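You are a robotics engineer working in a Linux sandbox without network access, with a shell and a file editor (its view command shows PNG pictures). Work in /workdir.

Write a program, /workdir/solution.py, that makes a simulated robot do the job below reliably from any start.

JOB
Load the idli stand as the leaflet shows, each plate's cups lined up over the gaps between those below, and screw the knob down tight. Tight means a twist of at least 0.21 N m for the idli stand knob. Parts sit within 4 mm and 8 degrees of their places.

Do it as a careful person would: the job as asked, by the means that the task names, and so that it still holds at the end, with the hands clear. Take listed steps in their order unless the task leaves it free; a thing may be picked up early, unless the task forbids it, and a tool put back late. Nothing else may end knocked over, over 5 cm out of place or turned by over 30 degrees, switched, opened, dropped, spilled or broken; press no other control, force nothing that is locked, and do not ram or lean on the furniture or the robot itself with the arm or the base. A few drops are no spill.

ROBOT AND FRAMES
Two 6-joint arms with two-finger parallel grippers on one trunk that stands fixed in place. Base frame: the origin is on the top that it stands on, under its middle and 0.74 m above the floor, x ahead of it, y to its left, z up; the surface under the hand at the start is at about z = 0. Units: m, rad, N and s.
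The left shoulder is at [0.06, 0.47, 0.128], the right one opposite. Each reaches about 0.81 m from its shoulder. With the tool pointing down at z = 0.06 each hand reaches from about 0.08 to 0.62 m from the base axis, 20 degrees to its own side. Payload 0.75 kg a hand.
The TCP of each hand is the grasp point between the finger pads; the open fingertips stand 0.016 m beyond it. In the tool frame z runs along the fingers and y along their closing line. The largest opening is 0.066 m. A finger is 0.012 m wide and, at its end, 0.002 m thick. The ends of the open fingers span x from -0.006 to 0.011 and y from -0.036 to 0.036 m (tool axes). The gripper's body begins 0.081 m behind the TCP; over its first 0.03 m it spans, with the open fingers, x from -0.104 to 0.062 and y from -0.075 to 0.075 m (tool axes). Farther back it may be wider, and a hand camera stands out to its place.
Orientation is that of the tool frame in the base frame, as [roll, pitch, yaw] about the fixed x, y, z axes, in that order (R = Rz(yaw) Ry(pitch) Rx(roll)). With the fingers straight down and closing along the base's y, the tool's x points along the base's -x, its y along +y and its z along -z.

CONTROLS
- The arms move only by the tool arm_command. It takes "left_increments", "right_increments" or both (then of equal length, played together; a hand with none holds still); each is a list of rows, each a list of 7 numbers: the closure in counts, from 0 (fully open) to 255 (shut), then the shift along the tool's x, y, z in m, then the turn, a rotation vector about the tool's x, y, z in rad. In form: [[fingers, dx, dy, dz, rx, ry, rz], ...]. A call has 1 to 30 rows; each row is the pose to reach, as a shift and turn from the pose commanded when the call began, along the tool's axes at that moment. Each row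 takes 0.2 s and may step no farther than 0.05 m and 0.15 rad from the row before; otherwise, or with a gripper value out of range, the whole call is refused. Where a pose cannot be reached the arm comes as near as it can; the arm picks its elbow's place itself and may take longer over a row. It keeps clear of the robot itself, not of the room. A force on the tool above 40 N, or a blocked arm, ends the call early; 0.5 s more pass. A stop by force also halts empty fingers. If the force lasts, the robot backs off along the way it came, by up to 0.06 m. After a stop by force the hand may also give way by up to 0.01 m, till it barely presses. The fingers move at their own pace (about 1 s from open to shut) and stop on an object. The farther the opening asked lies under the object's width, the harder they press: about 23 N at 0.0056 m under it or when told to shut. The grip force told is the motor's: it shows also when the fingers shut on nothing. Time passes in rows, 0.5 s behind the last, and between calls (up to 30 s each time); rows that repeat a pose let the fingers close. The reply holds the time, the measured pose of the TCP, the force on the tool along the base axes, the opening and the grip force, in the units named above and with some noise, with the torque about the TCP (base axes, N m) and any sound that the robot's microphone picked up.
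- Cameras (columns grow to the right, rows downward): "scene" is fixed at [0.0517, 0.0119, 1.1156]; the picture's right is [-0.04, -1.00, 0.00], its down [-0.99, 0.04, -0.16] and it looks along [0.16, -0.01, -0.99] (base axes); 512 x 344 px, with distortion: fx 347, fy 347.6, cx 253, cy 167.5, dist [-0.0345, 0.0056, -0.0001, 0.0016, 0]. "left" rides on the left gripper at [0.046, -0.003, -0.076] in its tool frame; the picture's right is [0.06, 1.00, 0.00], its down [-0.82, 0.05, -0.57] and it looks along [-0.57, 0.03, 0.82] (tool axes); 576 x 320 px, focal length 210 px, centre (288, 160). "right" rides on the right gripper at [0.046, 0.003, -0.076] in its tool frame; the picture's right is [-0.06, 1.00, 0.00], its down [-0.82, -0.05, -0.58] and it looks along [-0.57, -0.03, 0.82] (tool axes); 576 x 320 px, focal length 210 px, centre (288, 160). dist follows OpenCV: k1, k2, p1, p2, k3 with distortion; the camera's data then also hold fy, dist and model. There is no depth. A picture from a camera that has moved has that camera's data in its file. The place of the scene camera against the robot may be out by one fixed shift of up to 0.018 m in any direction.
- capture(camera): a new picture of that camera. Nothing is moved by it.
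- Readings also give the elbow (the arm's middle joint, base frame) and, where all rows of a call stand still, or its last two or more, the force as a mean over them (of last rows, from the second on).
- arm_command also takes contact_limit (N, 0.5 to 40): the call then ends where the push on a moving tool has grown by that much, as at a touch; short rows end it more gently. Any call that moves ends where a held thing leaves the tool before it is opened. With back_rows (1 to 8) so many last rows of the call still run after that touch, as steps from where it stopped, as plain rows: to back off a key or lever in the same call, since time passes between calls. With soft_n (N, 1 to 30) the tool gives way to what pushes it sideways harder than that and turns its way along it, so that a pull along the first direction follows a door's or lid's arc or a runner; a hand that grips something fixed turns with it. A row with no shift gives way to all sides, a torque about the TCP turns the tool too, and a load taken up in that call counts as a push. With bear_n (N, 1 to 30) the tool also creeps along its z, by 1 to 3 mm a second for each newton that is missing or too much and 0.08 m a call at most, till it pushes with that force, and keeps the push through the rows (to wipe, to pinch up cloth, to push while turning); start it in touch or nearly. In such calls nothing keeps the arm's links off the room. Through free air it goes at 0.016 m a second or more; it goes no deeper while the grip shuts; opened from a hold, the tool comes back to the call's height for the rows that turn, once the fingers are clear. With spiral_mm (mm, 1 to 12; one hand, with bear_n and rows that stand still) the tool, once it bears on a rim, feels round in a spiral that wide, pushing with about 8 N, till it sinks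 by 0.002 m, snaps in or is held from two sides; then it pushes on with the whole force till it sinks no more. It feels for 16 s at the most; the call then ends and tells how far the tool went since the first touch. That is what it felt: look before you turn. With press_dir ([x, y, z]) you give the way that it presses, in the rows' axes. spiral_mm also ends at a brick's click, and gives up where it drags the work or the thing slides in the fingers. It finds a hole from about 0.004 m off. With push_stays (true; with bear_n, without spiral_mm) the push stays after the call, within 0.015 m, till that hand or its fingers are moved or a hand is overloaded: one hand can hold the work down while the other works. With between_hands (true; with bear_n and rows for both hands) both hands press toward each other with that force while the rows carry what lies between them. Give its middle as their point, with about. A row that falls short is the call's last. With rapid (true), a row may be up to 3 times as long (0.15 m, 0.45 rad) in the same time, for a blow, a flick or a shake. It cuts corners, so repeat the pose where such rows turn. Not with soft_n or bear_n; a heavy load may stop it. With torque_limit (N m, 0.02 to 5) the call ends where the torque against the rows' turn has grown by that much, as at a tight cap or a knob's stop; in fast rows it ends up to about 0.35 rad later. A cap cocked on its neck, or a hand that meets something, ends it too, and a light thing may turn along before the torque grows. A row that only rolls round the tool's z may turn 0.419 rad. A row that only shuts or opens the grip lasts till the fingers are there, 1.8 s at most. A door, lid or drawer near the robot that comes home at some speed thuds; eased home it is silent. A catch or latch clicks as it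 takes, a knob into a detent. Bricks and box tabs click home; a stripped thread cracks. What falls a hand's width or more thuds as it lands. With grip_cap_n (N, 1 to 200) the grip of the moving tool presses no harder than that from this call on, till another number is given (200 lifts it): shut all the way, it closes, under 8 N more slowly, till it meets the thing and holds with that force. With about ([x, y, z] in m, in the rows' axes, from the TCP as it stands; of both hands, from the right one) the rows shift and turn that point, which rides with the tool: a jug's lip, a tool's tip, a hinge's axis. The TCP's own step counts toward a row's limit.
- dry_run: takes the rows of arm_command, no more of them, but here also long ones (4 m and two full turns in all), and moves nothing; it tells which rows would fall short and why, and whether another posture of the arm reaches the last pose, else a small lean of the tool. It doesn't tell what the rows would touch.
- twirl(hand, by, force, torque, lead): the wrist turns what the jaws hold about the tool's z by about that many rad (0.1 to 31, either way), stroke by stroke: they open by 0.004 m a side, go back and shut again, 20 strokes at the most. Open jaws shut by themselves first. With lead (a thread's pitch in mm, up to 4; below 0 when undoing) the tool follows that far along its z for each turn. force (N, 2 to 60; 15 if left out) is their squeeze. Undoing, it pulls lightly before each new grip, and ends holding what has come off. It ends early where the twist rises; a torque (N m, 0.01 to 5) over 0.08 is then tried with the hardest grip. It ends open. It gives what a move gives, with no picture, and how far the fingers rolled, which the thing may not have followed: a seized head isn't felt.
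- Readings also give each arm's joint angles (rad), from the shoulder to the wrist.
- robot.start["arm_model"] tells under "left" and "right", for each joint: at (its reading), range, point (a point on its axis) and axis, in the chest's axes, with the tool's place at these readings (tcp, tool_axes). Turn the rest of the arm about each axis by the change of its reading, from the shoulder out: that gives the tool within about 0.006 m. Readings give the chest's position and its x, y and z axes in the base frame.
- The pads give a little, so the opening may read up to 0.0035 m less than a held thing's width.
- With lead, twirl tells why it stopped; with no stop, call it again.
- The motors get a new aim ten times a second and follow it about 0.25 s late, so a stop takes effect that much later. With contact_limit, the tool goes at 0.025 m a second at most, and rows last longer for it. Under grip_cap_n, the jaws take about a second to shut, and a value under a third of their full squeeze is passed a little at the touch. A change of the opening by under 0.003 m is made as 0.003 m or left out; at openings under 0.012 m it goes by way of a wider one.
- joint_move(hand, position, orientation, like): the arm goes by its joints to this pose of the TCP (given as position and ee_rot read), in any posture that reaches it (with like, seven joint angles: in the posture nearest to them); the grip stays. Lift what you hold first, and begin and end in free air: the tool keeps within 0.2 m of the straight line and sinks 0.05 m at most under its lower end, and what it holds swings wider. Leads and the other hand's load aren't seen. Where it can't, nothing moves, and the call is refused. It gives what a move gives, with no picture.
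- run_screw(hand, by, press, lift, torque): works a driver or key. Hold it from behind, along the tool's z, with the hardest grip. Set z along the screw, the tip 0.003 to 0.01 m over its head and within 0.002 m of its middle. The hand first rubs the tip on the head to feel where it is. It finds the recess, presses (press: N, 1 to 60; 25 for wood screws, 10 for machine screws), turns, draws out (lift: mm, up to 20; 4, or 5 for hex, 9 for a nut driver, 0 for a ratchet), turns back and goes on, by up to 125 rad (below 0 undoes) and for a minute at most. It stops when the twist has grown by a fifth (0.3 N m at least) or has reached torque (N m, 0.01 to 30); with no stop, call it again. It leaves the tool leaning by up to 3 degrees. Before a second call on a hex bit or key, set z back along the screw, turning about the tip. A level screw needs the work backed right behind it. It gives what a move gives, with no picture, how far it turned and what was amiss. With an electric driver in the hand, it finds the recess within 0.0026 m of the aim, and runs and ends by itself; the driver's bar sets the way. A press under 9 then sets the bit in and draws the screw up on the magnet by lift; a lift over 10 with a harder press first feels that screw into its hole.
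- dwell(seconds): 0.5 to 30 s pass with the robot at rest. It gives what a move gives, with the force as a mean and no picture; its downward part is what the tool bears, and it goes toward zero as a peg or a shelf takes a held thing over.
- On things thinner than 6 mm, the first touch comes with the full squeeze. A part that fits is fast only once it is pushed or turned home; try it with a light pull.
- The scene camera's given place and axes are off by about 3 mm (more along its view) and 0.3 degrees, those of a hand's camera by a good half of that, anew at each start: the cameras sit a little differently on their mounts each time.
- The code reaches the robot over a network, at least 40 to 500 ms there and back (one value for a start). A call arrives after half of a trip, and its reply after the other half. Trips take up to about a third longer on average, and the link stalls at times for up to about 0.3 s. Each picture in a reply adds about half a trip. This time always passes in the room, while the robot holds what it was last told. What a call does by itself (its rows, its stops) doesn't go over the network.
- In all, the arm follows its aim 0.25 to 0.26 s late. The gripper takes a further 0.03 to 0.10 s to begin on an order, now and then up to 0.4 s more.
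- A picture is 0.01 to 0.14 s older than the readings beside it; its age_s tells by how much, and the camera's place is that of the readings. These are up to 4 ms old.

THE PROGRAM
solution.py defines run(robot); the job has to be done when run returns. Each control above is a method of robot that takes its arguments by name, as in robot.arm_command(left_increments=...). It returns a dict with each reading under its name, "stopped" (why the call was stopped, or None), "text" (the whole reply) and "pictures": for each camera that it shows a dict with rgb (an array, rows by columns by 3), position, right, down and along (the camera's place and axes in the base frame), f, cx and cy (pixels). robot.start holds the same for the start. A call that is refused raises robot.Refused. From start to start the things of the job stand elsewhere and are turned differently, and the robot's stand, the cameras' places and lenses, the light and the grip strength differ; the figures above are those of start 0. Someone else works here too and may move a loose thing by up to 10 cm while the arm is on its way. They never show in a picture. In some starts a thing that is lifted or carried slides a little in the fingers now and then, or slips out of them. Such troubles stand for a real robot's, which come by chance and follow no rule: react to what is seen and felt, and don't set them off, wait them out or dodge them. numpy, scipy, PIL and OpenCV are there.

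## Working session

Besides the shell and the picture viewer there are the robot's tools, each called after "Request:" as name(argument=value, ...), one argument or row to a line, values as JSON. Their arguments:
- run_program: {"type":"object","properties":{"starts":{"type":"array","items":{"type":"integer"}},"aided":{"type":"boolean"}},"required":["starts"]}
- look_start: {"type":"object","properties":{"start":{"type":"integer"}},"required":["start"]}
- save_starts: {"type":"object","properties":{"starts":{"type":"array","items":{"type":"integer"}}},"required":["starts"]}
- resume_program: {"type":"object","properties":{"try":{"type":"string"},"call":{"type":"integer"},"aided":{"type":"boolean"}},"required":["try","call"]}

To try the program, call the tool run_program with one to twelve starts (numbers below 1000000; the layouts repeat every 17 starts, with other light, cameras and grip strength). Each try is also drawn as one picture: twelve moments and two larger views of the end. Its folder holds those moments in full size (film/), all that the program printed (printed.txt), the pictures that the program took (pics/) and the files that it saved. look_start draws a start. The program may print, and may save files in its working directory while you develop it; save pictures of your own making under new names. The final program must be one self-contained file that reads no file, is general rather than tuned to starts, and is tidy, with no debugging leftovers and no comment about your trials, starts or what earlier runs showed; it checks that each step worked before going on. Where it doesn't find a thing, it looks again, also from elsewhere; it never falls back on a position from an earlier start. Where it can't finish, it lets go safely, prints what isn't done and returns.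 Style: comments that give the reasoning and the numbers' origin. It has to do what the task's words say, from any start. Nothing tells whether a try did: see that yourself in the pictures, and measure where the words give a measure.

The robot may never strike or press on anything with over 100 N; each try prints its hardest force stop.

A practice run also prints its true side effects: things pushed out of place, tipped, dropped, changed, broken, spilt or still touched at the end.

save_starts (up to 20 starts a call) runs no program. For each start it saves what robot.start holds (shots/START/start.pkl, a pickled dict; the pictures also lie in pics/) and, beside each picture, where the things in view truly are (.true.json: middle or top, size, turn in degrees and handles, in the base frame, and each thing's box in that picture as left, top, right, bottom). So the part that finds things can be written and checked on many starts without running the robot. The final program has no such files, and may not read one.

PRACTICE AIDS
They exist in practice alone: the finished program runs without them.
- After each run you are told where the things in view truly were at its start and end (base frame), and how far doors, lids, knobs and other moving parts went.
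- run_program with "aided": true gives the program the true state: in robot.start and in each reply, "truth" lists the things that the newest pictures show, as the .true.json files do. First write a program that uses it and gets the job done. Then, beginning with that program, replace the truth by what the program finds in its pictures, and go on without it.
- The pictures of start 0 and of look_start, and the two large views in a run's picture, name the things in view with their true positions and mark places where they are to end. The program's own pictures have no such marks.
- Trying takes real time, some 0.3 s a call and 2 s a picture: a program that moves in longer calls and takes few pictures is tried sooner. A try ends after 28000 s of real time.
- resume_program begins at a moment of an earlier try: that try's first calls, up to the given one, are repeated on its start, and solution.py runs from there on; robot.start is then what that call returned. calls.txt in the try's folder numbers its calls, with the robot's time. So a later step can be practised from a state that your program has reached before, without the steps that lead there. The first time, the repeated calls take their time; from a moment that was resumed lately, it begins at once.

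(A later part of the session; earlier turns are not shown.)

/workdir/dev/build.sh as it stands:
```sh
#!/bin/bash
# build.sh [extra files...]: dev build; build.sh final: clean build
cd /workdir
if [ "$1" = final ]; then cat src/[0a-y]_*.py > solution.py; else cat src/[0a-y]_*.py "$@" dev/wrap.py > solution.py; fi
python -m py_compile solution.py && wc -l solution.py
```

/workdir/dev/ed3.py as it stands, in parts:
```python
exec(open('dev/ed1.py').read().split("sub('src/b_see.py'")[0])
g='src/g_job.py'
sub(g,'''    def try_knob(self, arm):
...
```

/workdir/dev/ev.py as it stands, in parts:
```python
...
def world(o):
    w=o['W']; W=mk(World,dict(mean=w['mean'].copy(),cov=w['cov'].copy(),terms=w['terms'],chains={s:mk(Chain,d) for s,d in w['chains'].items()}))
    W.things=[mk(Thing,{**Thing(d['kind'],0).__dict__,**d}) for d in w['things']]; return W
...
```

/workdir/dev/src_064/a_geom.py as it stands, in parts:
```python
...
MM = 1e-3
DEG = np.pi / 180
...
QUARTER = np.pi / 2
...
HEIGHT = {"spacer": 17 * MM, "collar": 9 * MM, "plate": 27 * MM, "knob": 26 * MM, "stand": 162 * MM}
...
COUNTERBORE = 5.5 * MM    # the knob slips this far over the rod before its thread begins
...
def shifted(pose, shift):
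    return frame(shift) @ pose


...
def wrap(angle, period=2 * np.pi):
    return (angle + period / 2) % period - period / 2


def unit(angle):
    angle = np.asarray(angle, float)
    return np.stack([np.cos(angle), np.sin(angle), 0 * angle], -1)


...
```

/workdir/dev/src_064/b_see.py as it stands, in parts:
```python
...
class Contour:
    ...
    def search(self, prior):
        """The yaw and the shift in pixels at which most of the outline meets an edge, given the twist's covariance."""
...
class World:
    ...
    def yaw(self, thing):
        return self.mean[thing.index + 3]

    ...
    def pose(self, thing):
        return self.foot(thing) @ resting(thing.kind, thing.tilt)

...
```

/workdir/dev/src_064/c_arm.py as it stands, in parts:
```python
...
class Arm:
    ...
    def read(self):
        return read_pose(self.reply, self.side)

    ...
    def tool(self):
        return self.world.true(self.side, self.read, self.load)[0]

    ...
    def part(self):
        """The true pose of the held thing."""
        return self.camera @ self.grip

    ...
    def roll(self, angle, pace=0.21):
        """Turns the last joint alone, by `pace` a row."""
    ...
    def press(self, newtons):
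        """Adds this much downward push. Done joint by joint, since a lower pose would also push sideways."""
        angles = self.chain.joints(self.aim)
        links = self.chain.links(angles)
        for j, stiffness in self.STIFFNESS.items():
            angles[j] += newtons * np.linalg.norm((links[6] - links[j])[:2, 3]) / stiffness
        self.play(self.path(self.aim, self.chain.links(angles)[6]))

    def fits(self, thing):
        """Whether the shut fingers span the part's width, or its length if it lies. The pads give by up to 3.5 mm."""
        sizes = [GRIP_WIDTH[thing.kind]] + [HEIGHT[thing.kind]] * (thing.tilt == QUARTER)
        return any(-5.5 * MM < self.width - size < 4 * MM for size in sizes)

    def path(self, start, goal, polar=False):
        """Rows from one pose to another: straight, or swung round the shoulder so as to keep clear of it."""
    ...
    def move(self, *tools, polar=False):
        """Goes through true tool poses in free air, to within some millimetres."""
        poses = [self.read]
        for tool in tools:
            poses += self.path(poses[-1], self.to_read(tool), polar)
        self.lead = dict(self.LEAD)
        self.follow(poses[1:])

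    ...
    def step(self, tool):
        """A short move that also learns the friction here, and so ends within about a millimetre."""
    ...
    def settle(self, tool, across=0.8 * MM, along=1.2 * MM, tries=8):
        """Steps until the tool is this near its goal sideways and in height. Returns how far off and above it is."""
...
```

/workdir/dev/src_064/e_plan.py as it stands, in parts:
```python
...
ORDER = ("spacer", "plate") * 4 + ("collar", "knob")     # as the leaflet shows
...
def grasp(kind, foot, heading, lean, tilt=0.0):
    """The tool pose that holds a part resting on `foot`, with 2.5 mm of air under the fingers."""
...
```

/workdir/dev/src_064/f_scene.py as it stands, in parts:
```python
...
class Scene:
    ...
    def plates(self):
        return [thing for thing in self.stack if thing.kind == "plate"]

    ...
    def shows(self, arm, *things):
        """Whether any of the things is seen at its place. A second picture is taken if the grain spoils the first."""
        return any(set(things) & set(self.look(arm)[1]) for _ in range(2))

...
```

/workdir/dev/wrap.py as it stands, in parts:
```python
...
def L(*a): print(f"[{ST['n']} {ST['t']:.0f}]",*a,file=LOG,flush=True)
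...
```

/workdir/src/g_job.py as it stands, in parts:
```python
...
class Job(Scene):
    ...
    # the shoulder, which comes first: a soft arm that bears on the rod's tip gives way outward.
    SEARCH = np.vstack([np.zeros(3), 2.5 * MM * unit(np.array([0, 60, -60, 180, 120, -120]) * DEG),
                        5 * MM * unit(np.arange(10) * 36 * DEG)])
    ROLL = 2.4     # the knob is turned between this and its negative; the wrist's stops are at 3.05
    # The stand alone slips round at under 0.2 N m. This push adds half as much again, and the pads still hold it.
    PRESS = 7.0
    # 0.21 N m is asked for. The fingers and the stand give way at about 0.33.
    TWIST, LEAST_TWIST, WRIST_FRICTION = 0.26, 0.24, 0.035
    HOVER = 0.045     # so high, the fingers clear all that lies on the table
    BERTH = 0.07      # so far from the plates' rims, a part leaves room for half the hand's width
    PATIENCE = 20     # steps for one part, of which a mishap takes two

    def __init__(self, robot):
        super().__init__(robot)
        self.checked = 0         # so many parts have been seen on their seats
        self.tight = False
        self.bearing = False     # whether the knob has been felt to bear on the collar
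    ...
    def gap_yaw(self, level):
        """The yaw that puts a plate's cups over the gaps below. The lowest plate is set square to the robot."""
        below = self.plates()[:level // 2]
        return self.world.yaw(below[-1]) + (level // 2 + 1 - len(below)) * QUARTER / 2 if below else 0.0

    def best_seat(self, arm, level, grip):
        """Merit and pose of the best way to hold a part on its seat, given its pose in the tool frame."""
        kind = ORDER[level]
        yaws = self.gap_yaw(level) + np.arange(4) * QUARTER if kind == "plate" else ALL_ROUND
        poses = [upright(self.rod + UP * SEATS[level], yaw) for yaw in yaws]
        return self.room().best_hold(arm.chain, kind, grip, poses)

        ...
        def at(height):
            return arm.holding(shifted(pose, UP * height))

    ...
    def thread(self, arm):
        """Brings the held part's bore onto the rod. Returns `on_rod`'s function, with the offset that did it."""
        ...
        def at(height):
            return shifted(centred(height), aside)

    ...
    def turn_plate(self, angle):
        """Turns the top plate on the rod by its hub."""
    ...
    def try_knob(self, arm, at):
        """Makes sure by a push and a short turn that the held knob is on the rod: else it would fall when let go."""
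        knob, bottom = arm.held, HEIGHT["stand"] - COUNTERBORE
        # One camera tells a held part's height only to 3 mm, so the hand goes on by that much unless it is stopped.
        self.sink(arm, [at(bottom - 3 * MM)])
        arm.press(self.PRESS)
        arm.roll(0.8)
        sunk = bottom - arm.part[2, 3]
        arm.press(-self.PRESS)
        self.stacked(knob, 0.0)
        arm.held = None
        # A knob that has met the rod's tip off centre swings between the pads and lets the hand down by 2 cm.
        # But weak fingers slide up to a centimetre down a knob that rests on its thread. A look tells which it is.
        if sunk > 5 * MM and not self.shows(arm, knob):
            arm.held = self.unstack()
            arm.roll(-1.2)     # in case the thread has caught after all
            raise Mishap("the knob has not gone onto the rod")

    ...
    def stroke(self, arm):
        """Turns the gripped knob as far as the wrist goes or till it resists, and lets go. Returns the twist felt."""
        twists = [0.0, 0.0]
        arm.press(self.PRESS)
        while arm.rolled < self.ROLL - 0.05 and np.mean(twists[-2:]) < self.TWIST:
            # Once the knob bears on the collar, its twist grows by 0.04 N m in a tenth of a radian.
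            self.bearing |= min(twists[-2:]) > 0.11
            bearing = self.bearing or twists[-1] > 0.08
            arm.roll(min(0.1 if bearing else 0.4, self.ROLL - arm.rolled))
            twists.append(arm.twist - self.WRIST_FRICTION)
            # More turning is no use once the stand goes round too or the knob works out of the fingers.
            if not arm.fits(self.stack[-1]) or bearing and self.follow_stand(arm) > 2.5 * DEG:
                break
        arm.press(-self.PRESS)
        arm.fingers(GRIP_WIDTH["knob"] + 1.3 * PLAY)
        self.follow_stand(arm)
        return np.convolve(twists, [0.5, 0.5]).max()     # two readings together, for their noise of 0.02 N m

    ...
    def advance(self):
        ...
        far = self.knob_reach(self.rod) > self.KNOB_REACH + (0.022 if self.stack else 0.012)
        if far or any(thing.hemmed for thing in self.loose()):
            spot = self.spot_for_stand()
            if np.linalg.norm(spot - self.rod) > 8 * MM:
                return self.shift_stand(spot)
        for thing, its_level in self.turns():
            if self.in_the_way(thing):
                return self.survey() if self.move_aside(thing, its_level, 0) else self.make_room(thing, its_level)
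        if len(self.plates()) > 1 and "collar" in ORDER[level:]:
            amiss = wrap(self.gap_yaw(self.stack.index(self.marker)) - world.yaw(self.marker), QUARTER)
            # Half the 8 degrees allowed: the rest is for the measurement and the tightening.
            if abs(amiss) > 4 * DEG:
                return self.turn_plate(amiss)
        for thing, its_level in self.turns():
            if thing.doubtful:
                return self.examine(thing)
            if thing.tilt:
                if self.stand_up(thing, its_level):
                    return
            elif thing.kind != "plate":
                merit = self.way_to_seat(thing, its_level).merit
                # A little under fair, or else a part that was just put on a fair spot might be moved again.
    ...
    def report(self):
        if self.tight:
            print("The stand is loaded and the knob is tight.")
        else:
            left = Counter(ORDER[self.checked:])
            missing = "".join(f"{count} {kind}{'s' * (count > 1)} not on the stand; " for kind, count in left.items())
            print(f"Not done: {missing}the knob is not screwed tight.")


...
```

```bash
cd /workdir; cat dev/ed.py; cat > /tmp/e1.py <<'E'
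import sys; sys.path.insert(0,'dev')
from ed import *
p='src/g_job.py'
s=open(p).read()
def rep(a,b):
    global s
    assert s.count(a)==1,(s.count(a),a)
    s=s.replace(a,b)
rep('''    HOVER = 0.045 ''','''    SLIDE = 8 * MM    # 13 mm down the knob, the fingertips would be on the collar and turn it and the plates
    HOVER = 0.045 ''')
rep('''        arm.press(self.PRESS)
        arm.roll(0.8)
''','''        arm.press(self.PRESS)
        if bottom - arm.part[2, 3] < self.SLIDE:
            arm.roll(0.8)
''')
rep('''        # A knob that has met the rod's tip off centre swings between the pads and lets the hand down by 2 cm.
        # But weak fingers slide up to a centimetre down a knob that rests on its thread. A look tells which it is.
        if sunk > 5 * MM and not self.shows(arm, knob):
''','''        # A knob that has met the rod's tip off centre stays on it, or swings between the pads and lets the hand down.
        # But the fingers may also slide a centimetre down a knob that rests on its thread. A look tells which it is.
        if not -2 * MM < sunk < 5 * MM and not self.shows(arm, knob):
''')
rep('''        twists = [0.0, 0.0]
        arm.press(self.PRESS)
        while arm.rolled < self.ROLL - 0.05 and np.mean(twists[-2:]) < self.TWIST:
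''','''        knob, twists = self.stack[-1], [0.0, 0.0]
        lowest = grasp("knob", self.world.pose(knob), 0.0, 0.0)[2, 3] - self.SLIDE
        arm.press(self.PRESS)
        while arm.rolled < self.ROLL - 0.05 and np.mean(twists[-2:]) < self.TWIST and arm.tool[2, 3] > lowest:
''')
rep('''            if not arm.fits(self.stack[-1]) or bearing''','''            if not arm.fits(knob) or bearing''')
rep('''    def best_seat(self, arm, level, grip):''','''    def amiss(self):
        """By how much the top plate has to be turned for its cups to be over the gaps below."""
        if len(self.plates()) < 2:
            return 0.0
        return wrap(self.gap_yaw(self.stack.index(self.marker)) - self.world.yaw(self.marker), QUARTER)

    def best_seat(self, arm, level, grip):''')
rep('''        if len(self.plates()) > 1 and "collar" in ORDER[level:]:
            amiss = wrap(self.gap_yaw(self.stack.index(self.marker)) - world.yaw(self.marker), QUARTER)
            # Half the 8 degrees allowed: the rest is for the measurement and the tightening.
            if abs(amiss) > 4 * DEG:
                return self.turn_plate(amiss)
''','''        # Half the 8 degrees allowed: the rest is for the measurement and the tightening. The collar covers the hub.
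        if abs(self.amiss()) > 4 * DEG and "collar" in ORDER[level:]:
            return self.turn_plate(self.amiss())
''')
rep('''        if self.tight:
            print("The stand is loaded and the knob is tight.")
        else:
            left = Counter(ORDER[self.checked:])
            missing = "".join(f"{count} {kind}{'s' * (count > 1)} not on the stand; " for kind, count in left.items())
            print(f"Not done: {missing}the knob is not screwed tight.")
''','''        left = Counter(ORDER[len(ORDER) if self.tight else self.checked:])
        faults = [f"{count} {kind}{'s' * (count > 1)} not on the stand" for kind, count in left.items()]
        faults += ["the top plate's cups are not over the gaps"] * int(abs(self.amiss()) > 8 * DEG)
        faults += ["the knob is not screwed tight"] * (not self.tight)
        print(f"Not done: {'; '.join(faults)}." if faults else "The stand is loaded and the knob is tight.")
''')
open(p,'w').write(s)
E
python /tmp/e1.py; awk 'length>120' src/*.py; cat dev/wrap.py | head -150
```

```text
def sub(name,a,b):
    import glob
    path=glob.glob(f'/workdir/src/{name}*')[0]
    s=open(path).read(); assert s.count(a)==1,(path,s.count(a),a); open(path,'w').write(s.replace(a,b))
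def between(name,a,b,new):
    import glob
    path=glob.glob(f'/workdir/src/{name}*')[0]
    s=open(path).read(); i=s.index(a); j=s.index(b,i) if b else len(s); open(path,'w').write(s[:i]+new+s[j:])


# ======================================================================== development wrapper
import pickle, time, traceback, os
np.set_printoptions(precision=2, suppress=True, linewidth=220)
KIND={'idli stand':'stand','plate spacer':'spacer','filled idli plate':'plate','locking collar':'collar','idli stand knob':'knob'}
LOG=open('trace.txt','w'); REC=[]; ST={'n':0,'pic':0,'t':0,'truth':[],'mis':[]}
def L(*a): print(f"[{ST['n']} {ST['t']:.0f}]",*a,file=LOG,flush=True)
class Proxy:
    def __init__(s,r): s.r=r; s.start=r.start; s.Refused=r.Refused; REC.append(('start',{},r.start))
    def __getattr__(s,name):
        def call(**kw):
            ST['n']+=1
            try: out=getattr(s.r,name)(**kw)
            except s.r.Refused as e:
                L('REFUSED',name,e); REC.append((name,kw,str(e))); raise
            ST['t']=out.get('time',ST['t'])
            if out.get('truth'): ST['truth']=out['truth']
            o=dict(out)
            if o.get('pictures'): o['pictures']={c:{**p,'rgb':cv2.imencode('.png',p['rgb'])[1]} for c,p in o['pictures'].items()}
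            REC.append((name,kw,o))
            extra=[l for l in out.get('text','').split('\n') if not l.startswith(('left','right','chest','time','stops so far'))]
            if name!='capture' and any(extra): L('TEXT',name,extra)
            return out
        return call
def hook(cls,name,after=None,before=None):
    f=getattr(cls,name)
    def g(*a,**k):
        if before: before(*a,**k)
        r=f(*a,**k)
        if after: after(r,*a,**k)
        return r
    setattr(cls,name,g)
def F(arm): return np.array(arm.reply[arm.side+'_contact_force'])
def TR(kind,near=None):
    T=[t for t in ST['truth'] if KIND.get(t['name'])==kind]
    if not T: return ''
    t=min(T,key=lambda t:np.linalg.norm(np.array(t['centre'])-near)) if near is not None else T[0]
    return f"<{kind} {t['centre'][:2]} z{t['foot_top_z'][0]} y{t['yaw']} t{t['tilt']}>"
def HT(arm): return TR(arm.held.kind,arm.part[:3,3]+UP*HEIGHT[arm.held.kind]/2) if arm.held else ''
def _step(r,arm,tool): t=arm.tool; L('  step',arm.side[0],'z %.1f'%(tool[2,3]*1e3),'miss',(t-tool)[:3,3]*1e3,turn_vector(t[:3,:3]@tool[:3,:3].T)/DEG,'F',F(arm),'w %.1f'%(arm.width*1e3),HT(arm))
hook(Arm,'step',_step)
hook(Arm,'move',lambda r,arm,*t,**k: L(' move',arm.side[0],t[-1][:3,3]*1e3,'miss',(arm.tool-t[-1])[:3,3]*1e3,'q',arm.chain.joints(arm.read),HT(arm)))
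hook(Arm,'fingers',lambda r,arm,o: L(' fingers',arm.side[0],'%.3f'%o,'w %.1f'%(arm.width*1e3),'f',arm.reply[arm.side+'_finger_force']))
def _roll(ok,arm,angle,*a,**k):
    r=arm.reply; s=arm.side; rod=ST['job'].rod
    T=sorted([t for t in ST['truth'] if np.hypot(t['centre'][0]-rod[0],t['centre'][1]-rod[1])<.03 and t['name']!='plate spacer'],key=lambda t:t['foot_top_z'][0])
    L(' roll %.2f'%angle,ok,(arm.tool[:3,3]*1e3).round(1),F(arm),'T',r[s+'_ft_torque'][2],'w',r[s+'_width'],'q5',r[s+'_joint angles'][-1],'aim %.3f'%arm.chain.joints(arm.aim)[5],' | '.join(f"{KIND[t['name']][:2]} {t['centre'][:2] if t['name']=='idli stand' else t['foot_top_z'][0]} y{t['yaw']:.0f}"+(f" t{t['tilt']}" if t['tilt'] else '') for t in T))
hook(Arm,'roll',_roll)
def overlay(view,rgb,cs,label,sc=1.5):
    im=cv2.resize(rgb[:,:,::-1],None,fx=sc,fy=sc,interpolation=cv2.INTER_CUBIC)
    for c,col in cs:
        if len(c.rows):
            for u in c.lay(np.zeros(6))[0]: cv2.circle(im,tuple(int(x) for x in np.round(((u+.5)*sc-.5)*8)),5,col,-1,cv2.LINE_AA,3)
    im=np.ascontiguousarray(im[::-1,::-1]); cv2.putText(im,label,(5,18),0,.6,(0,255,255),2); return im
_vi=View.__init__
def _view(s,picture,*a,**k): _vi(s,picture,*a,**k); s.rgb=picture['rgb']; s.n=ST['n']; ST['view']=s
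View.__init__=_view
os.makedirs('ov',exist_ok=True)
_obs=World.observe
def obs(W,view,things,**kw):
    job=ST['job']; t0=W.true(view.side,view.read,view.load)[0]; P0=[W.place(t) for t in things]
    seen,miss=_obs(W,view,things,**kw)
    if not hasattr(view,'ov'):
        t1=W.true(view.side,view.read,view.load)[0]; cam=W.camera(view)
        def nm(t):
            c=Contour(view,t,inverse(cam)@W.pose(t))
            if len(c.rows): align([c],np.eye(6)*1e-12)
            d=np.linalg.norm(W.place(t)-P0[things.index(t)])*1e3
            return t.kind[:2]+'*'*t.mounted+'%.0f'%(c.support*100)+('(%.1f)'%d if d>0.7 else '')
        L(' look' if W is job.world else ' watch',view.side[0],'dtool',(t1-t0)[:3,3]*1e3,'seen',' '.join(map(nm,seen)),'missed',' '.join(map(nm,miss)))
        view.ov=[(Contour(view,t,inverse(cam)@W.pose(t)),(0,255,0) if t in seen else (0,0,255)) for t in seen+miss]
        cv2.imwrite(f'ov/{view.n:04d}.jpg',overlay(view,view.rgb,view.ov,f'{view.n} {view.side} L{len(job.stack)}'))
    return seen,miss
World.observe=obs
_cg=Job.check_grip
def cg(job,arm,*a,**k):
    g0=arm.grip; n0=ST['n']
    try: return _cg(job,arm,*a,**k)
    finally:
        if arm.held and ST['n']>n0:
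            view=ST['view']; c=Contour(view,arm.held,arm.grip); d=inverse(g0)@arm.grip
            align([c],np.eye(6)*1e-12); inh=inverse(arm.tool)@arm.camera@arm.grip
            L(' grip',arm.held.kind,'d',d[:3,3]*1e3,turn_vector(d[:3,:3])/DEG,'support %.2f n %d'%(c.support,len(c.rows)),'in tool',inh[:3,3]*1e3,'axis',inh[:3,2],'w %.1f'%(arm.width*1e3),'tilt %.1f'%(np.arccos(min(arm.part[2,2],1))/DEG),HT(arm))
            cv2.imwrite(f'ov/{view.n:04d}.jpg',overlay(view,view.rgb,getattr(view,'ov',[])+[(c,(255,0,255))],f'{view.n} {arm.side} L{len(job.stack)} grip'))
Job.check_grip=cg
def state(job):
    W=job.world
    L('STATE',' | '.join(f"{t.kind}{'*'*(t in job.stack)} {(W.place(t)*1e3).round(1)} {W.yaw(t)/DEG%(360 if t.tilt else 90):.1f}"+(f' T{t.tilt/DEG:.0f}' if t.tilt else '')+'?'*bool(t.doubtful)+(' C%.1f'%(np.arccos(W.foot(t)[2,2])/DEG) if W.foot(t)[2,2]<.9999 else '') for t in W.things))
    if ST['truth']: L('TRUTH',' | '.join(f"{KIND[t['name']]} {t['centre'][:2]} {t['foot_top_z'][0]} y{t['yaw']%90} t{t['tilt']}" for t in ST['truth'] if t['name'] in KIND))
def save(job,tag):
    rs=[a.robot for a in job.arms]
    for a in job.arms: a.robot=None; a.reply={k:v for k,v in a.reply.items() if k!='pictures'}
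    pickle.dump(({k:v for k,v in job.__dict__.items() if k not in('world','arms','parked','stand','stack')},
        {k:v for k,v in job.world.__dict__.items() if k not in('chains','things')},{s:c.__dict__ for s,c in job.world.chains.items()},[t.__dict__ for t in job.world.things],
        [{**{k:v for k,v in a.__dict__.items() if k not in('world','chain','held')},'held':job.world.things.index(a.held) if a.held else None} for a in job.arms],
        [job.arms.index(a) for a in job.parked],job.world.things.index(job.stand) if job.stand else None,[job.world.things.index(t) for t in job.stack]),open(f'state_{ST["n"]:04d}_{tag}.pkl','wb'))
    for a,r in zip(job.arms,rs): a.robot=r
def restore(robot,blob):
    J,Wd,C,T,A,P,S,K=pickle.loads(blob)
    def mk(cls,d): o=cls.__new__(cls); o.__dict__.update(d); return o
    W=mk(World,Wd); W.chains={s:mk(Chain,d) for s,d in C.items()}; W.things=[mk(Thing,{**Thing(d['kind'],0).__dict__,**d}) for d in T]
    job=mk(Job,J); job.world=W; job.arms=[mk(Arm,{**d,'robot':robot,'world':W,'chain':W.chains[d['side']],'held':None if d['held'] is None else W.things[d['held']]}) for d in A]
    job.parked=[job.arms[k] for k in P]; job.stand=None if S is None else W.things[S]; job.stack=[W.things[k] for k in K]; ST['job']=job
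    return job
hook(Scene,'__init__',None,lambda job,r: ST.update(job=job))
for n in ('survey','seat','shift_stand','set_down'): hook(Job,n,lambda r,job,*a,**k: state(job),lambda job,*a,n=n,**k: L(n.upper(),len(job.stack),*([a[0]*1e3] if n=='shift_stand' else [a[1][:3,3]*1e3,'yaw %.0f tilt %.0f'%(yaw_of(a[1])/DEG,a[0].held.tilt/DEG)] if n=='set_down' else [])))
hook(Arm,'press',lambda r,arm,n: L(' press',n,'above %.1f'%((arm.part[2,3]-HEIGHT['stand']+COUNTERBORE)*1e3) if arm.held else '',HT(arm)), lambda arm,n: L(' before press',n,'above %.1f'%((arm.part[2,3]-HEIGHT['stand']+COUNTERBORE)*1e3),HT(arm)) if arm.held else None)
hook(Job,'thread',None,lambda job,*a: L('THREAD',len(job.stack)))
hook(Job,'screw_down',lambda r,job,*a,**k: state(job),lambda job,*a: (L('SCREW'),save(job,'screw')))
hook(Job,'advance',None,lambda job,*a: save(job,'advance') if len(job.stack) in(9,) or not job.surveyed and job.stand else None)
hook(Job,'close_on',None,lambda job,thing,way,*a,**k: L('TAKE',len(job.stack),way.arm.side,thing.kind,job.world.place(thing)*1e3,'heading %.0f lean %.0f merit %.2f'%(wrap(way.heading)/DEG,way.lean/DEG,way.merit)))
hook(Job,'stroke',lambda r,job,arm,*a: L('STROKE twist %.3f knob'%r,job.world.place(job.stack[-1])*1e3,'yaw %.1f'%(job.world.yaw(job.marker)/DEG)))
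hook(Job,'examine',lambda r,job,t: L('EXAMINED',t.kind,job.world.place(t)*1e3,'tilt %.0f yaw %.0f'%(t.tilt/DEG,job.world.yaw(t)/DEG),'kept' if t in job.world.things else 'REMOVED',TR(t.kind,job.world.place(t))),lambda job,t: (L('EXAMINE',t.kind,job.world.place(t)*1e3),save(job,'examine')))
for n in ('stand_up','move_aside','make_room'): hook(Job,n,lambda r,job,t,*a,n=n,**k: L(n.upper(),'done',r,TR(t.kind,job.world.place(t)),'cpu %.0f'%time.process_time()),lambda job,t,*a,n=n,**k: (L(n.upper(),t.kind,job.world.place(t)*1e3,'tilt %.0f'%(t.tilt/DEG),'cpu %.0f'%time.process_time()),save(job,n) if n=='stand_up' else None))
hook(Job,'turn_plate',lambda r,job,a: state(job),lambda job,a: (L('TURN_PLATE %.1f'%(a/DEG)),print('turn_plate %.1f'%(a/DEG))))
_post=posture
def posture(*a):
    r=_post(*a); L('POSTURE score %.1f tilt %.0f views %d'%(r[0],r[1]/DEG,len(a[1]))); return r
hook(Job,'recover',None,lambda job: (L('RECOVER'),state(job),save(job,'recover')))
hook(Mishap,'__init__',lambda r,s,*a: (L('MISHAP',*a),ST['mis'].append(f"{ST['n']}:{a[0][:60]}")))
_work=Job.work
def _w(job):
    try: _work(job)
    except Exception: L(traceback.format_exc()); raise
Job.work=_w
_run=globals().get('run') or (lambda robot: Job(robot).work())
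def run(robot):
    t0=time.time()
    try: _run(Proxy(robot))
    except SystemExit: pass
    except Exception: L(traceback.format_exc()); print(traceback.format_exc()[-300:])
    L('END real %.0f cpu %.0f'%(time.time()-t0,time.process_time())); pickle.dump(REC,open('rec.pkl','wb'))
    print('calls',ST['n'],'t',ST['t'],'level',len(ST['job'].stack),'tight',ST['job'].tight)
```

```bash
cd /workdir; cat > dev/x17.py <<'E'


# probe: makes the knob slide or miss
def _hash(job):
    st=job.arms[0].robot.start; return np.random.default_rng(int(abs(sum(st['left_position'])+sum(st['right_position']))*1e4+abs(st['left_ee_rot'][1])*1e5))
_tk=Job.try_knob
def _try(job,arm,at):
    if ST.get('tried'): return _tk(job,arm,at)
    ST['tried']=True; rng=_hash(job); rng.integers(10); mode=rng.integers(3); print('KNOB mode',mode); L('KNOB mode',mode)
    if mode==0:
        job.PRESS=16.0
        try: return _tk(job,arm,at)
        finally: del job.PRESS
    off=unit(rng.uniform(0,6.3))*(3.5,2.8)[mode-1]*MM; bottom=HEIGHT['stand']-COUNTERBORE
    arm.move(at(bottom+16*MM)); arm.settle(shifted(at(bottom+9*MM),off)); arm.step(shifted(at(bottom+4*MM),off))
    return _tk(job,arm,lambda h: shifted(at(h),off))
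Job.try_knob=_try
E
dev/build.sh dev/x17.py
```

```text
2048 solution.py
```

Request:
run_program(
  starts=[317,321,304,325,326,327,328,329,330,331,332,333],
  aided=true,
)

```text
start 317: the program ran to its end; ended at 1481 s after 814 calls; force stops 0; side effects: none; picture: runs/066_start317/film.png
truly, at the start (base frame, m): idli stand middle [0.313, -0.067, 0.081], turned -88.0 degrees; plate spacer middle [0.113, -0.152, 0.009], turned -160.0 degrees; filled idli plate middle [0.384, 0.113, 0.014], turned -90.0 degrees; plate spacer middle [0.153, 0.001, 0.009], turned 37.0 degrees; filled idli plate middle [0.359, -0.247, 0.014], turned -97.0 degrees; plate spacer middle [0.258, 0.068, 0.009], turned -159.0 degrees; filled idli plate middle [0.381, 0.348, 0.014], turned -135.0 degrees; plate spacer middle [0.101, -0.34, 0.009], turned -166.0 degrees; filled idli plate middle [0.273, -0.395, 0.014], turned -87.0 degrees; locking collar middle [0.189, 0.071, 0.005], turned -158.0 degrees; idli stand knob middle [0.135, -0.055, 0.013], turned -76.0 degrees; idli stand leaflet middle [0.614, -0.048, 0.133], turned -91.0 degrees
truly, at the end (base frame, m): idli stand middle [0.311, -0.064, 0.081], turned -91.0 degrees; filled idli plate middle [0.311, -0.064, 0.062], turned -48.0 degrees; filled idli plate middle [0.31, -0.064, 0.03], turned 177.0 degrees; filled idli plate middle [0.311, -0.064, 0.126], turned 131.0 degrees; filled idli plate middle [0.311, -0.064, 0.094], turned 177.0 degrees; locking collar middle [0.311, -0.064, 0.144], turned -148.0 degrees; idli stand knob middle [0.311, -0.064, 0.162], turned 121.0 degrees
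Trying again: the right arm stopped: stopped in row 6 (right hand): the held thing left the tool; the commanded pose is now the measured one.
KNOB mode 1
The stand is loaded and the knob is tight.
calls 814 t 1481.1 level 10 tight True

start 321: the program ran to its end; ended at 1294 s after 855 calls; force stops 0; side effects: none; picture: runs/066_start321/film.png
truly, at the start (base frame, m): idli stand middle [0.312, -0.001, 0.081], turned -95.0 degrees; plate spacer middle [0.21, -0.113, 0.009], turned -107.0 degrees; filled idli plate middle [0.405, 0.192, 0.014], turned -88.0 degrees; filled idli plate middle [0.398, -0.222, 0.014], turned -92.0 degrees; plate spacer middle [0.274, 0.097, 0.009], turned -67.0 degrees; filled idli plate middle [0.23, 0.3, 0.014], turned -38.0 degrees; plate spacer middle [0.227, -0.297, 0.009], turned 179.0 degrees; filled idli plate middle [0.257, -0.45, 0.014], turned 104.0 degrees; locking collar middle [0.463, 0.055, 0.005], turned 8.0 degrees; idli stand knob middle [0.206, 0.036, 0.013], turned -111.0 degrees; idli stand leaflet middle [0.612, 0.009, 0.133], turned -90.0 degrees
truly, at the end (base frame, m): idli stand middle [0.303, -0.026, 0.081], turned -97.0 degrees; filled idli plate middle [0.302, -0.025, 0.062], turned -47.0 degrees; filled idli plate middle [0.302, -0.026, 0.03], turned 178.0 degrees; filled idli plate middle [0.302, -0.025, 0.094], turned -93.0 degrees; filled idli plate middle [0.303, -0.025, 0.126], turned 43.0 degrees; locking collar middle [0.302, -0.026, 0.144], turned 19.0 degrees; idli stand knob middle [0.303, -0.026, 0.162], turned -79.0 degrees
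Trying again: the spacer is not where it was seen.
KNOB mode 1
The stand is loaded and the knob is tight.
calls 855 t 1293.8 level 10 tight True

start 304: the program ran to its end; ended at 1525 s after 907 calls; force stops 0; side effects: none; picture: runs/066_start304/film.png
truly, at the start (base frame, m): idli stand middle [0.312, -0.001, 0.081], turned -95.0 degrees; plate spacer middle [0.21, -0.113, 0.009], turned -107.0 degrees; filled idli plate middle [0.405, 0.192, 0.014], turned -88.0 degrees; plate spacer middle [0.075, -0.107, 0.009], turned -106.0 degrees; filled idli plate middle [0.398, -0.222, 0.014], turned -92.0 degrees; plate spacer middle [0.274, 0.097, 0.009], turned -67.0 degrees; filled idli plate middle [0.23, 0.3, 0.014], turned -38.0 degrees; plate spacer middle [0.227, -0.297, 0.009], turned 179.0 degrees; filled idli plate middle [0.257, -0.45, 0.014], turned 104.0 degrees; locking collar middle [0.463, 0.055, 0.005], turned 8.0 degrees; idli stand knob middle [0.206, 0.036, 0.013], turned -111.0 degrees; idli stand leaflet middle [0.612, 0.009, 0.133], turned -90.0 degrees
truly, at the end (base frame, m): idli stand middle [0.299, -0.028, 0.081], turned -98.0 degrees; filled idli plate middle [0.299, -0.027, 0.062], turned -46.0 degrees; filled idli plate middle [0.299, -0.028, 0.03], turned 179.0 degrees; filled idli plate middle [0.3, -0.028, 0.094], turned -92.0 degrees; filled idli plate middle [0.299, -0.027, 0.126], turned 44.0 degrees; locking collar middle [0.299, -0.028, 0.144], turned -2.0 degrees; idli stand knob middle [0.299, -0.028, 0.162], turned -17.0 degrees
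KNOB mode 1
The stand is loaded and the knob is tight.
calls 907 t 1524.7 level 10 tight True

start 325: the program ran to its end; ended at 1199 s after 866 calls; force stops 0; side effects: none; picture: runs/066_start325/film.png
truly, at the start (base frame, m): idli stand middle [0.31, -0.01, 0.081], turned -90.0 degrees; plate spacer middle [0.199, 0.023, 0.009], turned 95.0 degrees; filled idli plate middle [0.381, 0.185, 0.014], turned -105.0 degrees; plate spacer middle [0.265, -0.096, 0.009], turned 121.0 degrees; filled idli plate middle [0.37, -0.219, 0.014], turned -99.0 degrees; plate spacer middle [0.113, 0.024, 0.009], turned 18.0 degrees; filled idli plate middle [0.267, 0.433, 0.014], turned 161.0 degrees; plate spacer middle [0.208, -0.189, 0.009], turned 169.0 degrees; filled idli plate middle [0.292, -0.442, 0.014], turned 8.0 degrees; locking collar middle [0.221, 0.086, 0.005], turned 85.0 degrees; idli stand knob middle [0.174, -0.052, 0.013], turned -86.0 degrees; idli stand leaflet middle [0.609, -0.01, 0.133], turned -90.0 degrees
truly, at the end (base frame, m): idli stand middle [0.307, 0.029, 0.081], turned -97.0 degrees; filled idli plate middle [0.306, 0.029, 0.03], turned -8.0 degrees; filled idli plate middle [0.307, 0.028, 0.062], turned -143.0 degrees; filled idli plate middle [0.306, 0.029, 0.094], turned -8.0 degrees; filled idli plate middle [0.307, 0.029, 0.126], turned 127.0 degrees; locking collar middle [0.307, 0.029, 0.144], turned 51.0 degrees; idli stand knob middle [0.307, 0.029, 0.162], turned -169.0 degrees
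KNOB mode 1
Trying again: the fingers did not close on the knob.
The stand is loaded and the knob is tight.
calls 866 t 1198.9 level 10 tight True

start 326: the program ran to its end; ended at 1271 s after 784 calls; force stops 0; side effects: none; picture: runs/066_start326/film.png
truly, at the start (base frame, m): idli stand middle [0.26, -0.068, 0.081], turned -90.0 degrees; filled idli plate middle [0.353, 0.103, 0.014], turned -93.0 degrees; plate spacer middle [0.081, -0.009, 0.009], turned 179.0 degrees; filled idli plate middle [0.349, -0.269, 0.014], turned -97.0 degrees; plate spacer middle [0.133, -0.021, 0.009], turned 76.0 degrees; filled idli plate middle [0.3, 0.324, 0.014], turned -58.0 degrees; plate spacer middle [0.093, -0.222, 0.009], turned 91.0 degrees; filled idli plate middle [0.271, -0.512, 0.014], turned -11.0 degrees; locking collar middle [0.108, -0.125, 0.005], turned 11.0 degrees; idli stand knob middle [0.214, -0.224, 0.013], turned -79.0 degrees; idli stand leaflet middle [0.568, -0.072, 0.133], turned -90.0 degrees
truly, at the end (base frame, m): idli stand middle [0.255, -0.076, 0.081], turned -91.0 degrees; filled idli plate middle [0.255, -0.077, 0.062], turned -50.0 degrees; filled idli plate middle [0.255, -0.077, 0.03], turned 177.0 degrees; filled idli plate middle [0.255, -0.077, 0.094], turned 173.0 degrees; filled idli plate middle [0.255, -0.077, 0.126], turned 125.0 degrees; locking collar middle [0.255, -0.076, 0.144], turned -12.0 degrees; idli stand knob middle [0.255, -0.076, 0.162], turned -90.0 degrees
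Trying again: the plate is not where it was seen.
KNOB mode 2
The stand is loaded and the knob is tight.
calls 784 t 1270.8 level 10 tight True

start 327: the program ran to its end; ended at 1014 s after 727 calls; force stops 0; side effects: none; picture: runs/066_start327/film.png
truly, at the start (base frame, m): idli stand middle [0.337, 0.048, 0.081], turned -83.0 degrees; plate spacer middle [0.279, 0.143, 0.009], turned -172.0 degrees; filled idli plate middle [0.409, 0.222, 0.014], turned -85.0 degrees; plate spacer middle [0.167, 0.067, 0.009], turned -154.0 degrees; filled idli plate middle [0.393, -0.159, 0.014], turned -96.0 degrees; plate spacer middle [0.209, -0.07, 0.009], turned -58.0 degrees; filled idli plate middle [0.334, 0.437, 0.014], turned 91.0 degrees; plate spacer middle [0.116, 0.014, 0.009], turned -19.0 degrees; filled idli plate middle [0.31, -0.397, 0.014], turned 100.0 degrees; locking collar middle [0.12, 0.109, 0.005], turned -17.0 degrees; idli stand knob middle [0.175, -0.011, 0.013], turned -71.0 degrees; idli stand leaflet middle [0.616, 0.034, 0.133], turned -91.0 degrees
truly, at the end (base frame, m): idli stand middle [0.339, 0.051, 0.081], turned -85.0 degrees; filled idli plate middle [0.339, 0.051, 0.03], turned -3.0 degrees; filled idli plate middle [0.339, 0.051, 0.062], turned -139.0 degrees; filled idli plate middle [0.339, 0.052, 0.094], turned 86.0 degrees; filled idli plate middle [0.34, 0.051, 0.126], turned -139.0 degrees; locking collar middle [0.339, 0.051, 0.144], turned 40.0 degrees; idli stand knob middle [0.339, 0.051, 0.162], turned -55.0 degrees
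KNOB mode 2
The stand is loaded and the knob is tight.
calls 727 t 1014.1 level 10 tight True

start 328: the program ran to its end; ended at 1529 s after 927 calls; force stops 0; side effects: none; picture: runs/066_start328/film.png
truly, at the start (base frame, m): idli stand middle [0.248, 0.034, 0.081], turned -93.0 degrees; plate spacer middle [0.37, 0.045, 0.009], turned -161.0 degrees; filled idli plate middle [0.358, 0.27, 0.014], turned -98.0 degrees; plate spacer middle [0.144, 0.05, 0.009], turned -139.0 degrees; filled idli plate middle [0.34, -0.154, 0.014], turned -104.0 degrees; plate spacer middle [0.405, 0.12, 0.009], turned -44.0 degrees; filled idli plate middle [0.189, 0.308, 0.014], turned -95.0 degrees; plate spacer middle [0.109, -0.25, 0.009], turned 115.0 degrees; filled idli plate middle [0.234, -0.321, 0.014], turned -93.0 degrees; locking collar middle [0.122, 0.156, 0.005], turned -118.0 degrees; idli stand knob middle [0.141, -0.018, 0.013], turned -73.0 degrees; idli stand leaflet middle [0.568, 0.015, 0.133], turned -89.0 degrees
truly, at the end (base frame, m): idli stand middle [0.245, 0.043, 0.081], turned -106.0 degrees; filled idli plate middle [0.245, 0.043, 0.062], turned -60.0 degrees; filled idli plate middle [0.245, 0.044, 0.03], turned -14.0 degrees; filled idli plate middle [0.245, 0.043, 0.094], turned -15.0 degrees; filled idli plate middle [0.245, 0.043, 0.126], turned 31.0 degrees; locking collar middle [0.245, 0.043, 0.144], turned 133.0 degrees; idli stand knob middle [0.245, 0.043, 0.162], turned -80.0 degrees
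KNOB mode 1
Trying again: the knob has not gone onto the rod.
The stand is loaded and the knob is tight.
calls 927 t 1528.5 level 10 tight True

start 329: the program ran to its end; ended at 1213 s after 766 calls; force stops 0; side effects: none; picture: runs/066_start329/film.png
truly, at the start (base frame, m): idli stand middle [0.307, -0.005, 0.081], turned 171.0 degrees; plate spacer middle [0.466, 0.03, 0.009], turned -60.0 degrees; filled idli plate middle [0.411, 0.192, 0.014], turned -83.0 degrees; plate spacer middle [0.184, -0.21, 0.009], turned -168.0 degrees; filled idli plate middle [0.384, -0.192, 0.014], turned -105.0 degrees; plate spacer middle [0.171, 0.01, 0.009], turned -74.0 degrees; filled idli plate middle [0.332, 0.413, 0.014], turned 10.0 degrees; plate spacer middle [0.162, -0.254, 0.009], turned 143.0 degrees; filled idli plate middle [0.27, -0.437, 0.014], turned 116.0 degrees; locking collar middle [0.191, -0.094, 0.005], turned 34.0 degrees; idli stand knob middle [0.142, -0.04, 0.013], turned 97.0 degrees; idli stand leaflet middle [0.616, -0.022, 0.133], turned -90.0 degrees
truly, at the end (base frame, m): idli stand middle [0.284, -0.027, 0.081], turned 160.0 degrees; filled idli plate middle [0.284, -0.027, 0.062], turned -54.0 degrees; filled idli plate middle [0.284, -0.027, 0.03], turned -98.0 degrees; filled idli plate middle [0.284, -0.027, 0.126], turned -59.0 degrees; filled idli plate middle [0.284, -0.027, 0.094], turned -101.0 degrees; locking collar middle [0.284, -0.026, 0.144], turned -37.0 degrees; idli stand knob middle [0.284, -0.027, 0.162], turned 102.0 degrees
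KNOB mode 1
The stand is loaded and the knob is tight.
calls 766 t 1212.8 level 10 tight True

start 330: the program ran to its end; ended at 1230 s after 835 calls; force stops 0; side effects: none; picture: runs/066_start330/film.png
truly, at the start (base frame, m): idli stand middle [0.323, -0.01, 0.081], turned -99.0 degrees; plate spacer middle [0.199, 0.067, 0.009], turned 143.0 degrees; filled idli plate middle [0.389, 0.173, 0.014], turned -84.0 degrees; plate spacer middle [0.081, -0.015, 0.009], turned 176.0 degrees; filled idli plate middle [0.4, -0.195, 0.014], turned -104.0 degrees; plate spacer middle [0.104, -0.063, 0.009], turned 119.0 degrees; filled idli plate middle [0.404, 0.402, 0.014], turned -171.0 degrees; plate spacer middle [0.234, -0.231, 0.009], turned 120.0 degrees; filled idli plate middle [0.341, -0.434, 0.014], turned 48.0 degrees; locking collar middle [0.453, -0.024, 0.005], turned -80.0 degrees; idli stand knob middle [0.157, -0.029, 0.013], turned -121.0 degrees; idli stand leaflet middle [0.615, -0.016, 0.133], turned -91.0 degrees
truly, at the end (base frame, m): idli stand middle [0.308, -0.033, 0.081], turned -105.0 degrees; filled idli plate middle [0.307, -0.032, 0.062], turned -50.0 degrees; filled idli plate middle [0.307, -0.034, 0.03], turned -94.0 degrees; filled idli plate middle [0.308, -0.033, 0.126], turned 129.0 degrees; filled idli plate middle [0.308, -0.032, 0.094], turned -5.0 degrees; locking collar middle [0.308, -0.033, 0.144], turned 28.0 degrees; idli stand knob middle [0.308, -0.033, 0.162], turned 110.0 degrees
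KNOB mode 2
The stand is loaded and the knob is tight.
calls 835 t 1229.8 level 10 tight True

start 331: the program ran to its end; ended at 1304 s after 806 calls; force stops 0; side effects: none; picture: runs/066_start331/film.png
truly, at the start (base frame, m): idli stand middle [0.335, -0.05, 0.081], turned -91.0 degrees; plate spacer middle [0.197, -0.165, 0.009], turned -97.0 degrees; filled idli plate middle [0.39, 0.15, 0.014], turned -80.0 degrees; plate spacer middle [0.455, -0.032, 0.009], turned -20.0 degrees; filled idli plate middle [0.396, -0.237, 0.014], turned -98.0 degrees; plate spacer middle [0.246, -0.143, 0.009], turned -159.0 degrees; filled idli plate middle [0.189, 0.305, 0.014], turned -87.0 degrees; plate spacer middle [0.212, -0.264, 0.009], turned -17.0 degrees; filled idli plate middle [0.267, -0.425, 0.014], turned -87.0 degrees; locking collar middle [0.11, -0.048, 0.005], turned -137.0 degrees; idli stand knob middle [0.22, -0.022, 0.013], turned -28.0 degrees; idli stand leaflet middle [0.609, -0.06, 0.133], turned -90.0 degrees
truly, at the end (base frame, m): idli stand middle [0.332, -0.057, 0.081], turned -95.0 degrees; filled idli plate middle [0.332, -0.057, 0.062], turned -139.0 degrees; filled idli plate middle [0.331, -0.058, 0.03], turned 176.0 degrees; filled idli plate middle [0.332, -0.057, 0.126], turned 41.0 degrees; filled idli plate middle [0.331, -0.056, 0.094], turned 176.0 degrees; locking collar middle [0.332, -0.057, 0.144], turned 157.0 degrees; idli stand knob middle [0.332, -0.057, 0.162], turned -96.0 degrees
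Trying again: the spacer is not where it was seen.
KNOB mode 2
The stand is loaded and the knob is tight.
calls 806 t 1303.5 level 10 tight True

start 332: the program ran to its end; ended at 1022 s after 753 calls; force stops 0; side effects: none; picture: runs/066_start332/film.png
truly, at the start (base frame, m): idli stand middle [0.37, 0.023, 0.081], turned -165.0 degrees; plate spacer middle [0.087, 0.125, 0.009], turned 164.0 degrees; filled idli plate middle [0.4, 0.225, 0.014], turned -82.0 degrees; plate spacer middle [0.193, 0.061, 0.009], turned 72.0 degrees; filled idli plate middle [0.34, -0.17, 0.014], turned 163.0 degrees; plate spacer middle [0.237, 0.11, 0.009], turned 142.0 degrees; filled idli plate middle [0.253, 0.405, 0.014], turned -64.0 degrees; plate spacer middle [0.194, -0.066, 0.009], turned 87.0 degrees; filled idli plate middle [0.366, -0.413, 0.014], turned 64.0 degrees; locking collar middle [0.241, 0.064, 0.005], turned 160.0 degrees; idli stand knob middle [0.192, 0.001, 0.013], turned -96.0 degrees; idli stand leaflet middle [0.609, 0.033, 0.133], turned -89.0 degrees
truly, at the end (base frame, m): idli stand middle [0.351, 0.056, 0.081], turned -168.0 degrees; filled idli plate middle [0.35, 0.056, 0.03], turned -4.0 degrees; filled idli plate middle [0.351, 0.056, 0.062], turned -139.0 degrees; filled idli plate middle [0.351, 0.057, 0.094], turned -4.0 degrees; filled idli plate middle [0.35, 0.057, 0.126], turned 42.0 degrees; locking collar middle [0.35, 0.056, 0.144], turned 110.0 degrees; idli stand knob middle [0.351, 0.056, 0.162], turned -68.0 degrees
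KNOB mode 0
The stand is loaded and the knob is tight.
calls 753 t 1021.5 level 10 tight True

start 333: the program ran to its end; ended at 1412 s after 838 calls; force stops 0; side effects: none; picture: runs/066_start333/film.png
truly, at the start (base frame, m): idli stand middle [0.357, -0.01, 0.081], turned -83.0 degrees; plate spacer middle [0.202, 0.066, 0.009], turned 177.0 degrees; filled idli plate middle [0.4, 0.175, 0.014], turned -82.0 degrees; plate spacer middle [0.252, -0.213, 0.009], turned 160.0 degrees; filled idli plate middle [0.39, -0.191, 0.014], turned -102.0 degrees; plate spacer middle [0.15, -0.095, 0.009], turned -172.0 degrees; filled idli plate middle [0.249, 0.295, 0.014], turned -90.0 degrees; plate spacer middle [0.154, -0.235, 0.009], turned -132.0 degrees; filled idli plate middle [0.327, -0.371, 0.014], turned -121.0 degrees; locking collar middle [0.196, 0.136, 0.005], turned 35.0 degrees; idli stand knob middle [0.237, -0.13, 0.013], turned -71.0 degrees; idli stand leaflet middle [0.615, -0.035, 0.133], turned -90.0 degrees
truly, at the end (base frame, m): idli stand middle [0.336, -0.042, 0.081], turned -84.0 degrees; filled idli plate middle [0.336, -0.041, 0.062], turned -49.0 degrees; filled idli plate middle [0.335, -0.042, 0.03], turned 177.0 degrees; filled idli plate middle [0.335, -0.042, 0.126], turned -49.0 degrees; filled idli plate middle [0.335, -0.042, 0.094], turned 176.0 degrees; locking collar middle [0.335, -0.042, 0.144], turned 2.0 degrees; idli stand knob middle [0.336, -0.042, 0.162], turned -68.0 degrees
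KNOB mode 2
Trying again: the fingers did not close on the knob.
The stand is loaded and the knob is tight.
calls 838 t 1411.6 level 10 tight True
```

```bash
cd /workdir; cat > dev/cum.py <<'E'
import re,sys,glob,numpy as np
A=[]
for run in sys.argv[1:]:
  for d in sorted(glob.glob(f'runs/{run}_*')):
    try: T=open(d+'/trace.txt').read().split('\n')
    except Exception: continue
    rows=[]
    for l in T:
        if ' roll ' in l and ' kn ' in l:
            y=[float(v) for v in re.findall(r'pl \S+ y(\S+)',l)]
            st=re.search(r'st \[.*?\] y(\S+)',l)
            if len(y)==4 and st: rows.append([float(st[1])]+y)
    if len(rows)<5: continue
    R=np.array(rows); w=lambda a:(a+45)%90-45
    r0=w(np.diff(R[0,1:])-45); r1=w(np.diff(R[-1,1:])-45)
    A.append([*r0,*r1])
    if abs(r1.sum())>3 or abs(r1).max()>2: print(d[5:],r0,r1,'cum',r1.sum(),'stand',w(R[-1,0]-R[0,0]),'low',w(R[-1,1]-R[0,1]))
A=np.array(A); print(len(A),A.mean(0).round(2),A.std(0).round(2),'cum',A[:,3:].sum(1).mean(),A[:,3:].sum(1).std())
E
python dev/cum.py 058 059 060 062 063 064 065 066
```

```text
062_start293 [-2.  3.  1.] [-2.  3.  0.] cum 1.0 stand -2.0 low -3.0
062_start296 [4. 1. 0.] [3. 0. 0.] cum 3.0 stand -4.0 low -4.0
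065_start304 [ 0. -1.  1.] [-1. -1. -2.] cum -4.0 stand -8.0 low -10.0
065_start318 [-1.  0.  0.] [-2. -1. -1.] cum -4.0 stand 0.0 low -1.0
065_start321 [  1. -10. -19.] [ -1. -26. -22.] cum -49.0 stand 0.0 low -1.0
066_start326 [0. 1. 0.] [-3. -2. -3.] cum -8.0 stand 0.0 low -2.0
066_start329 [1. 0. 0.] [-2. -2. -2.] cum -6.0 stand -6.0 low -7.0
76 [ 0.04  0.18 -0.16 -0.45 -0.5  -0.59] [0.73 1.34 2.22 0.85 3.03 2.59] cum -1.5394736842105263 5.711117480921438
```

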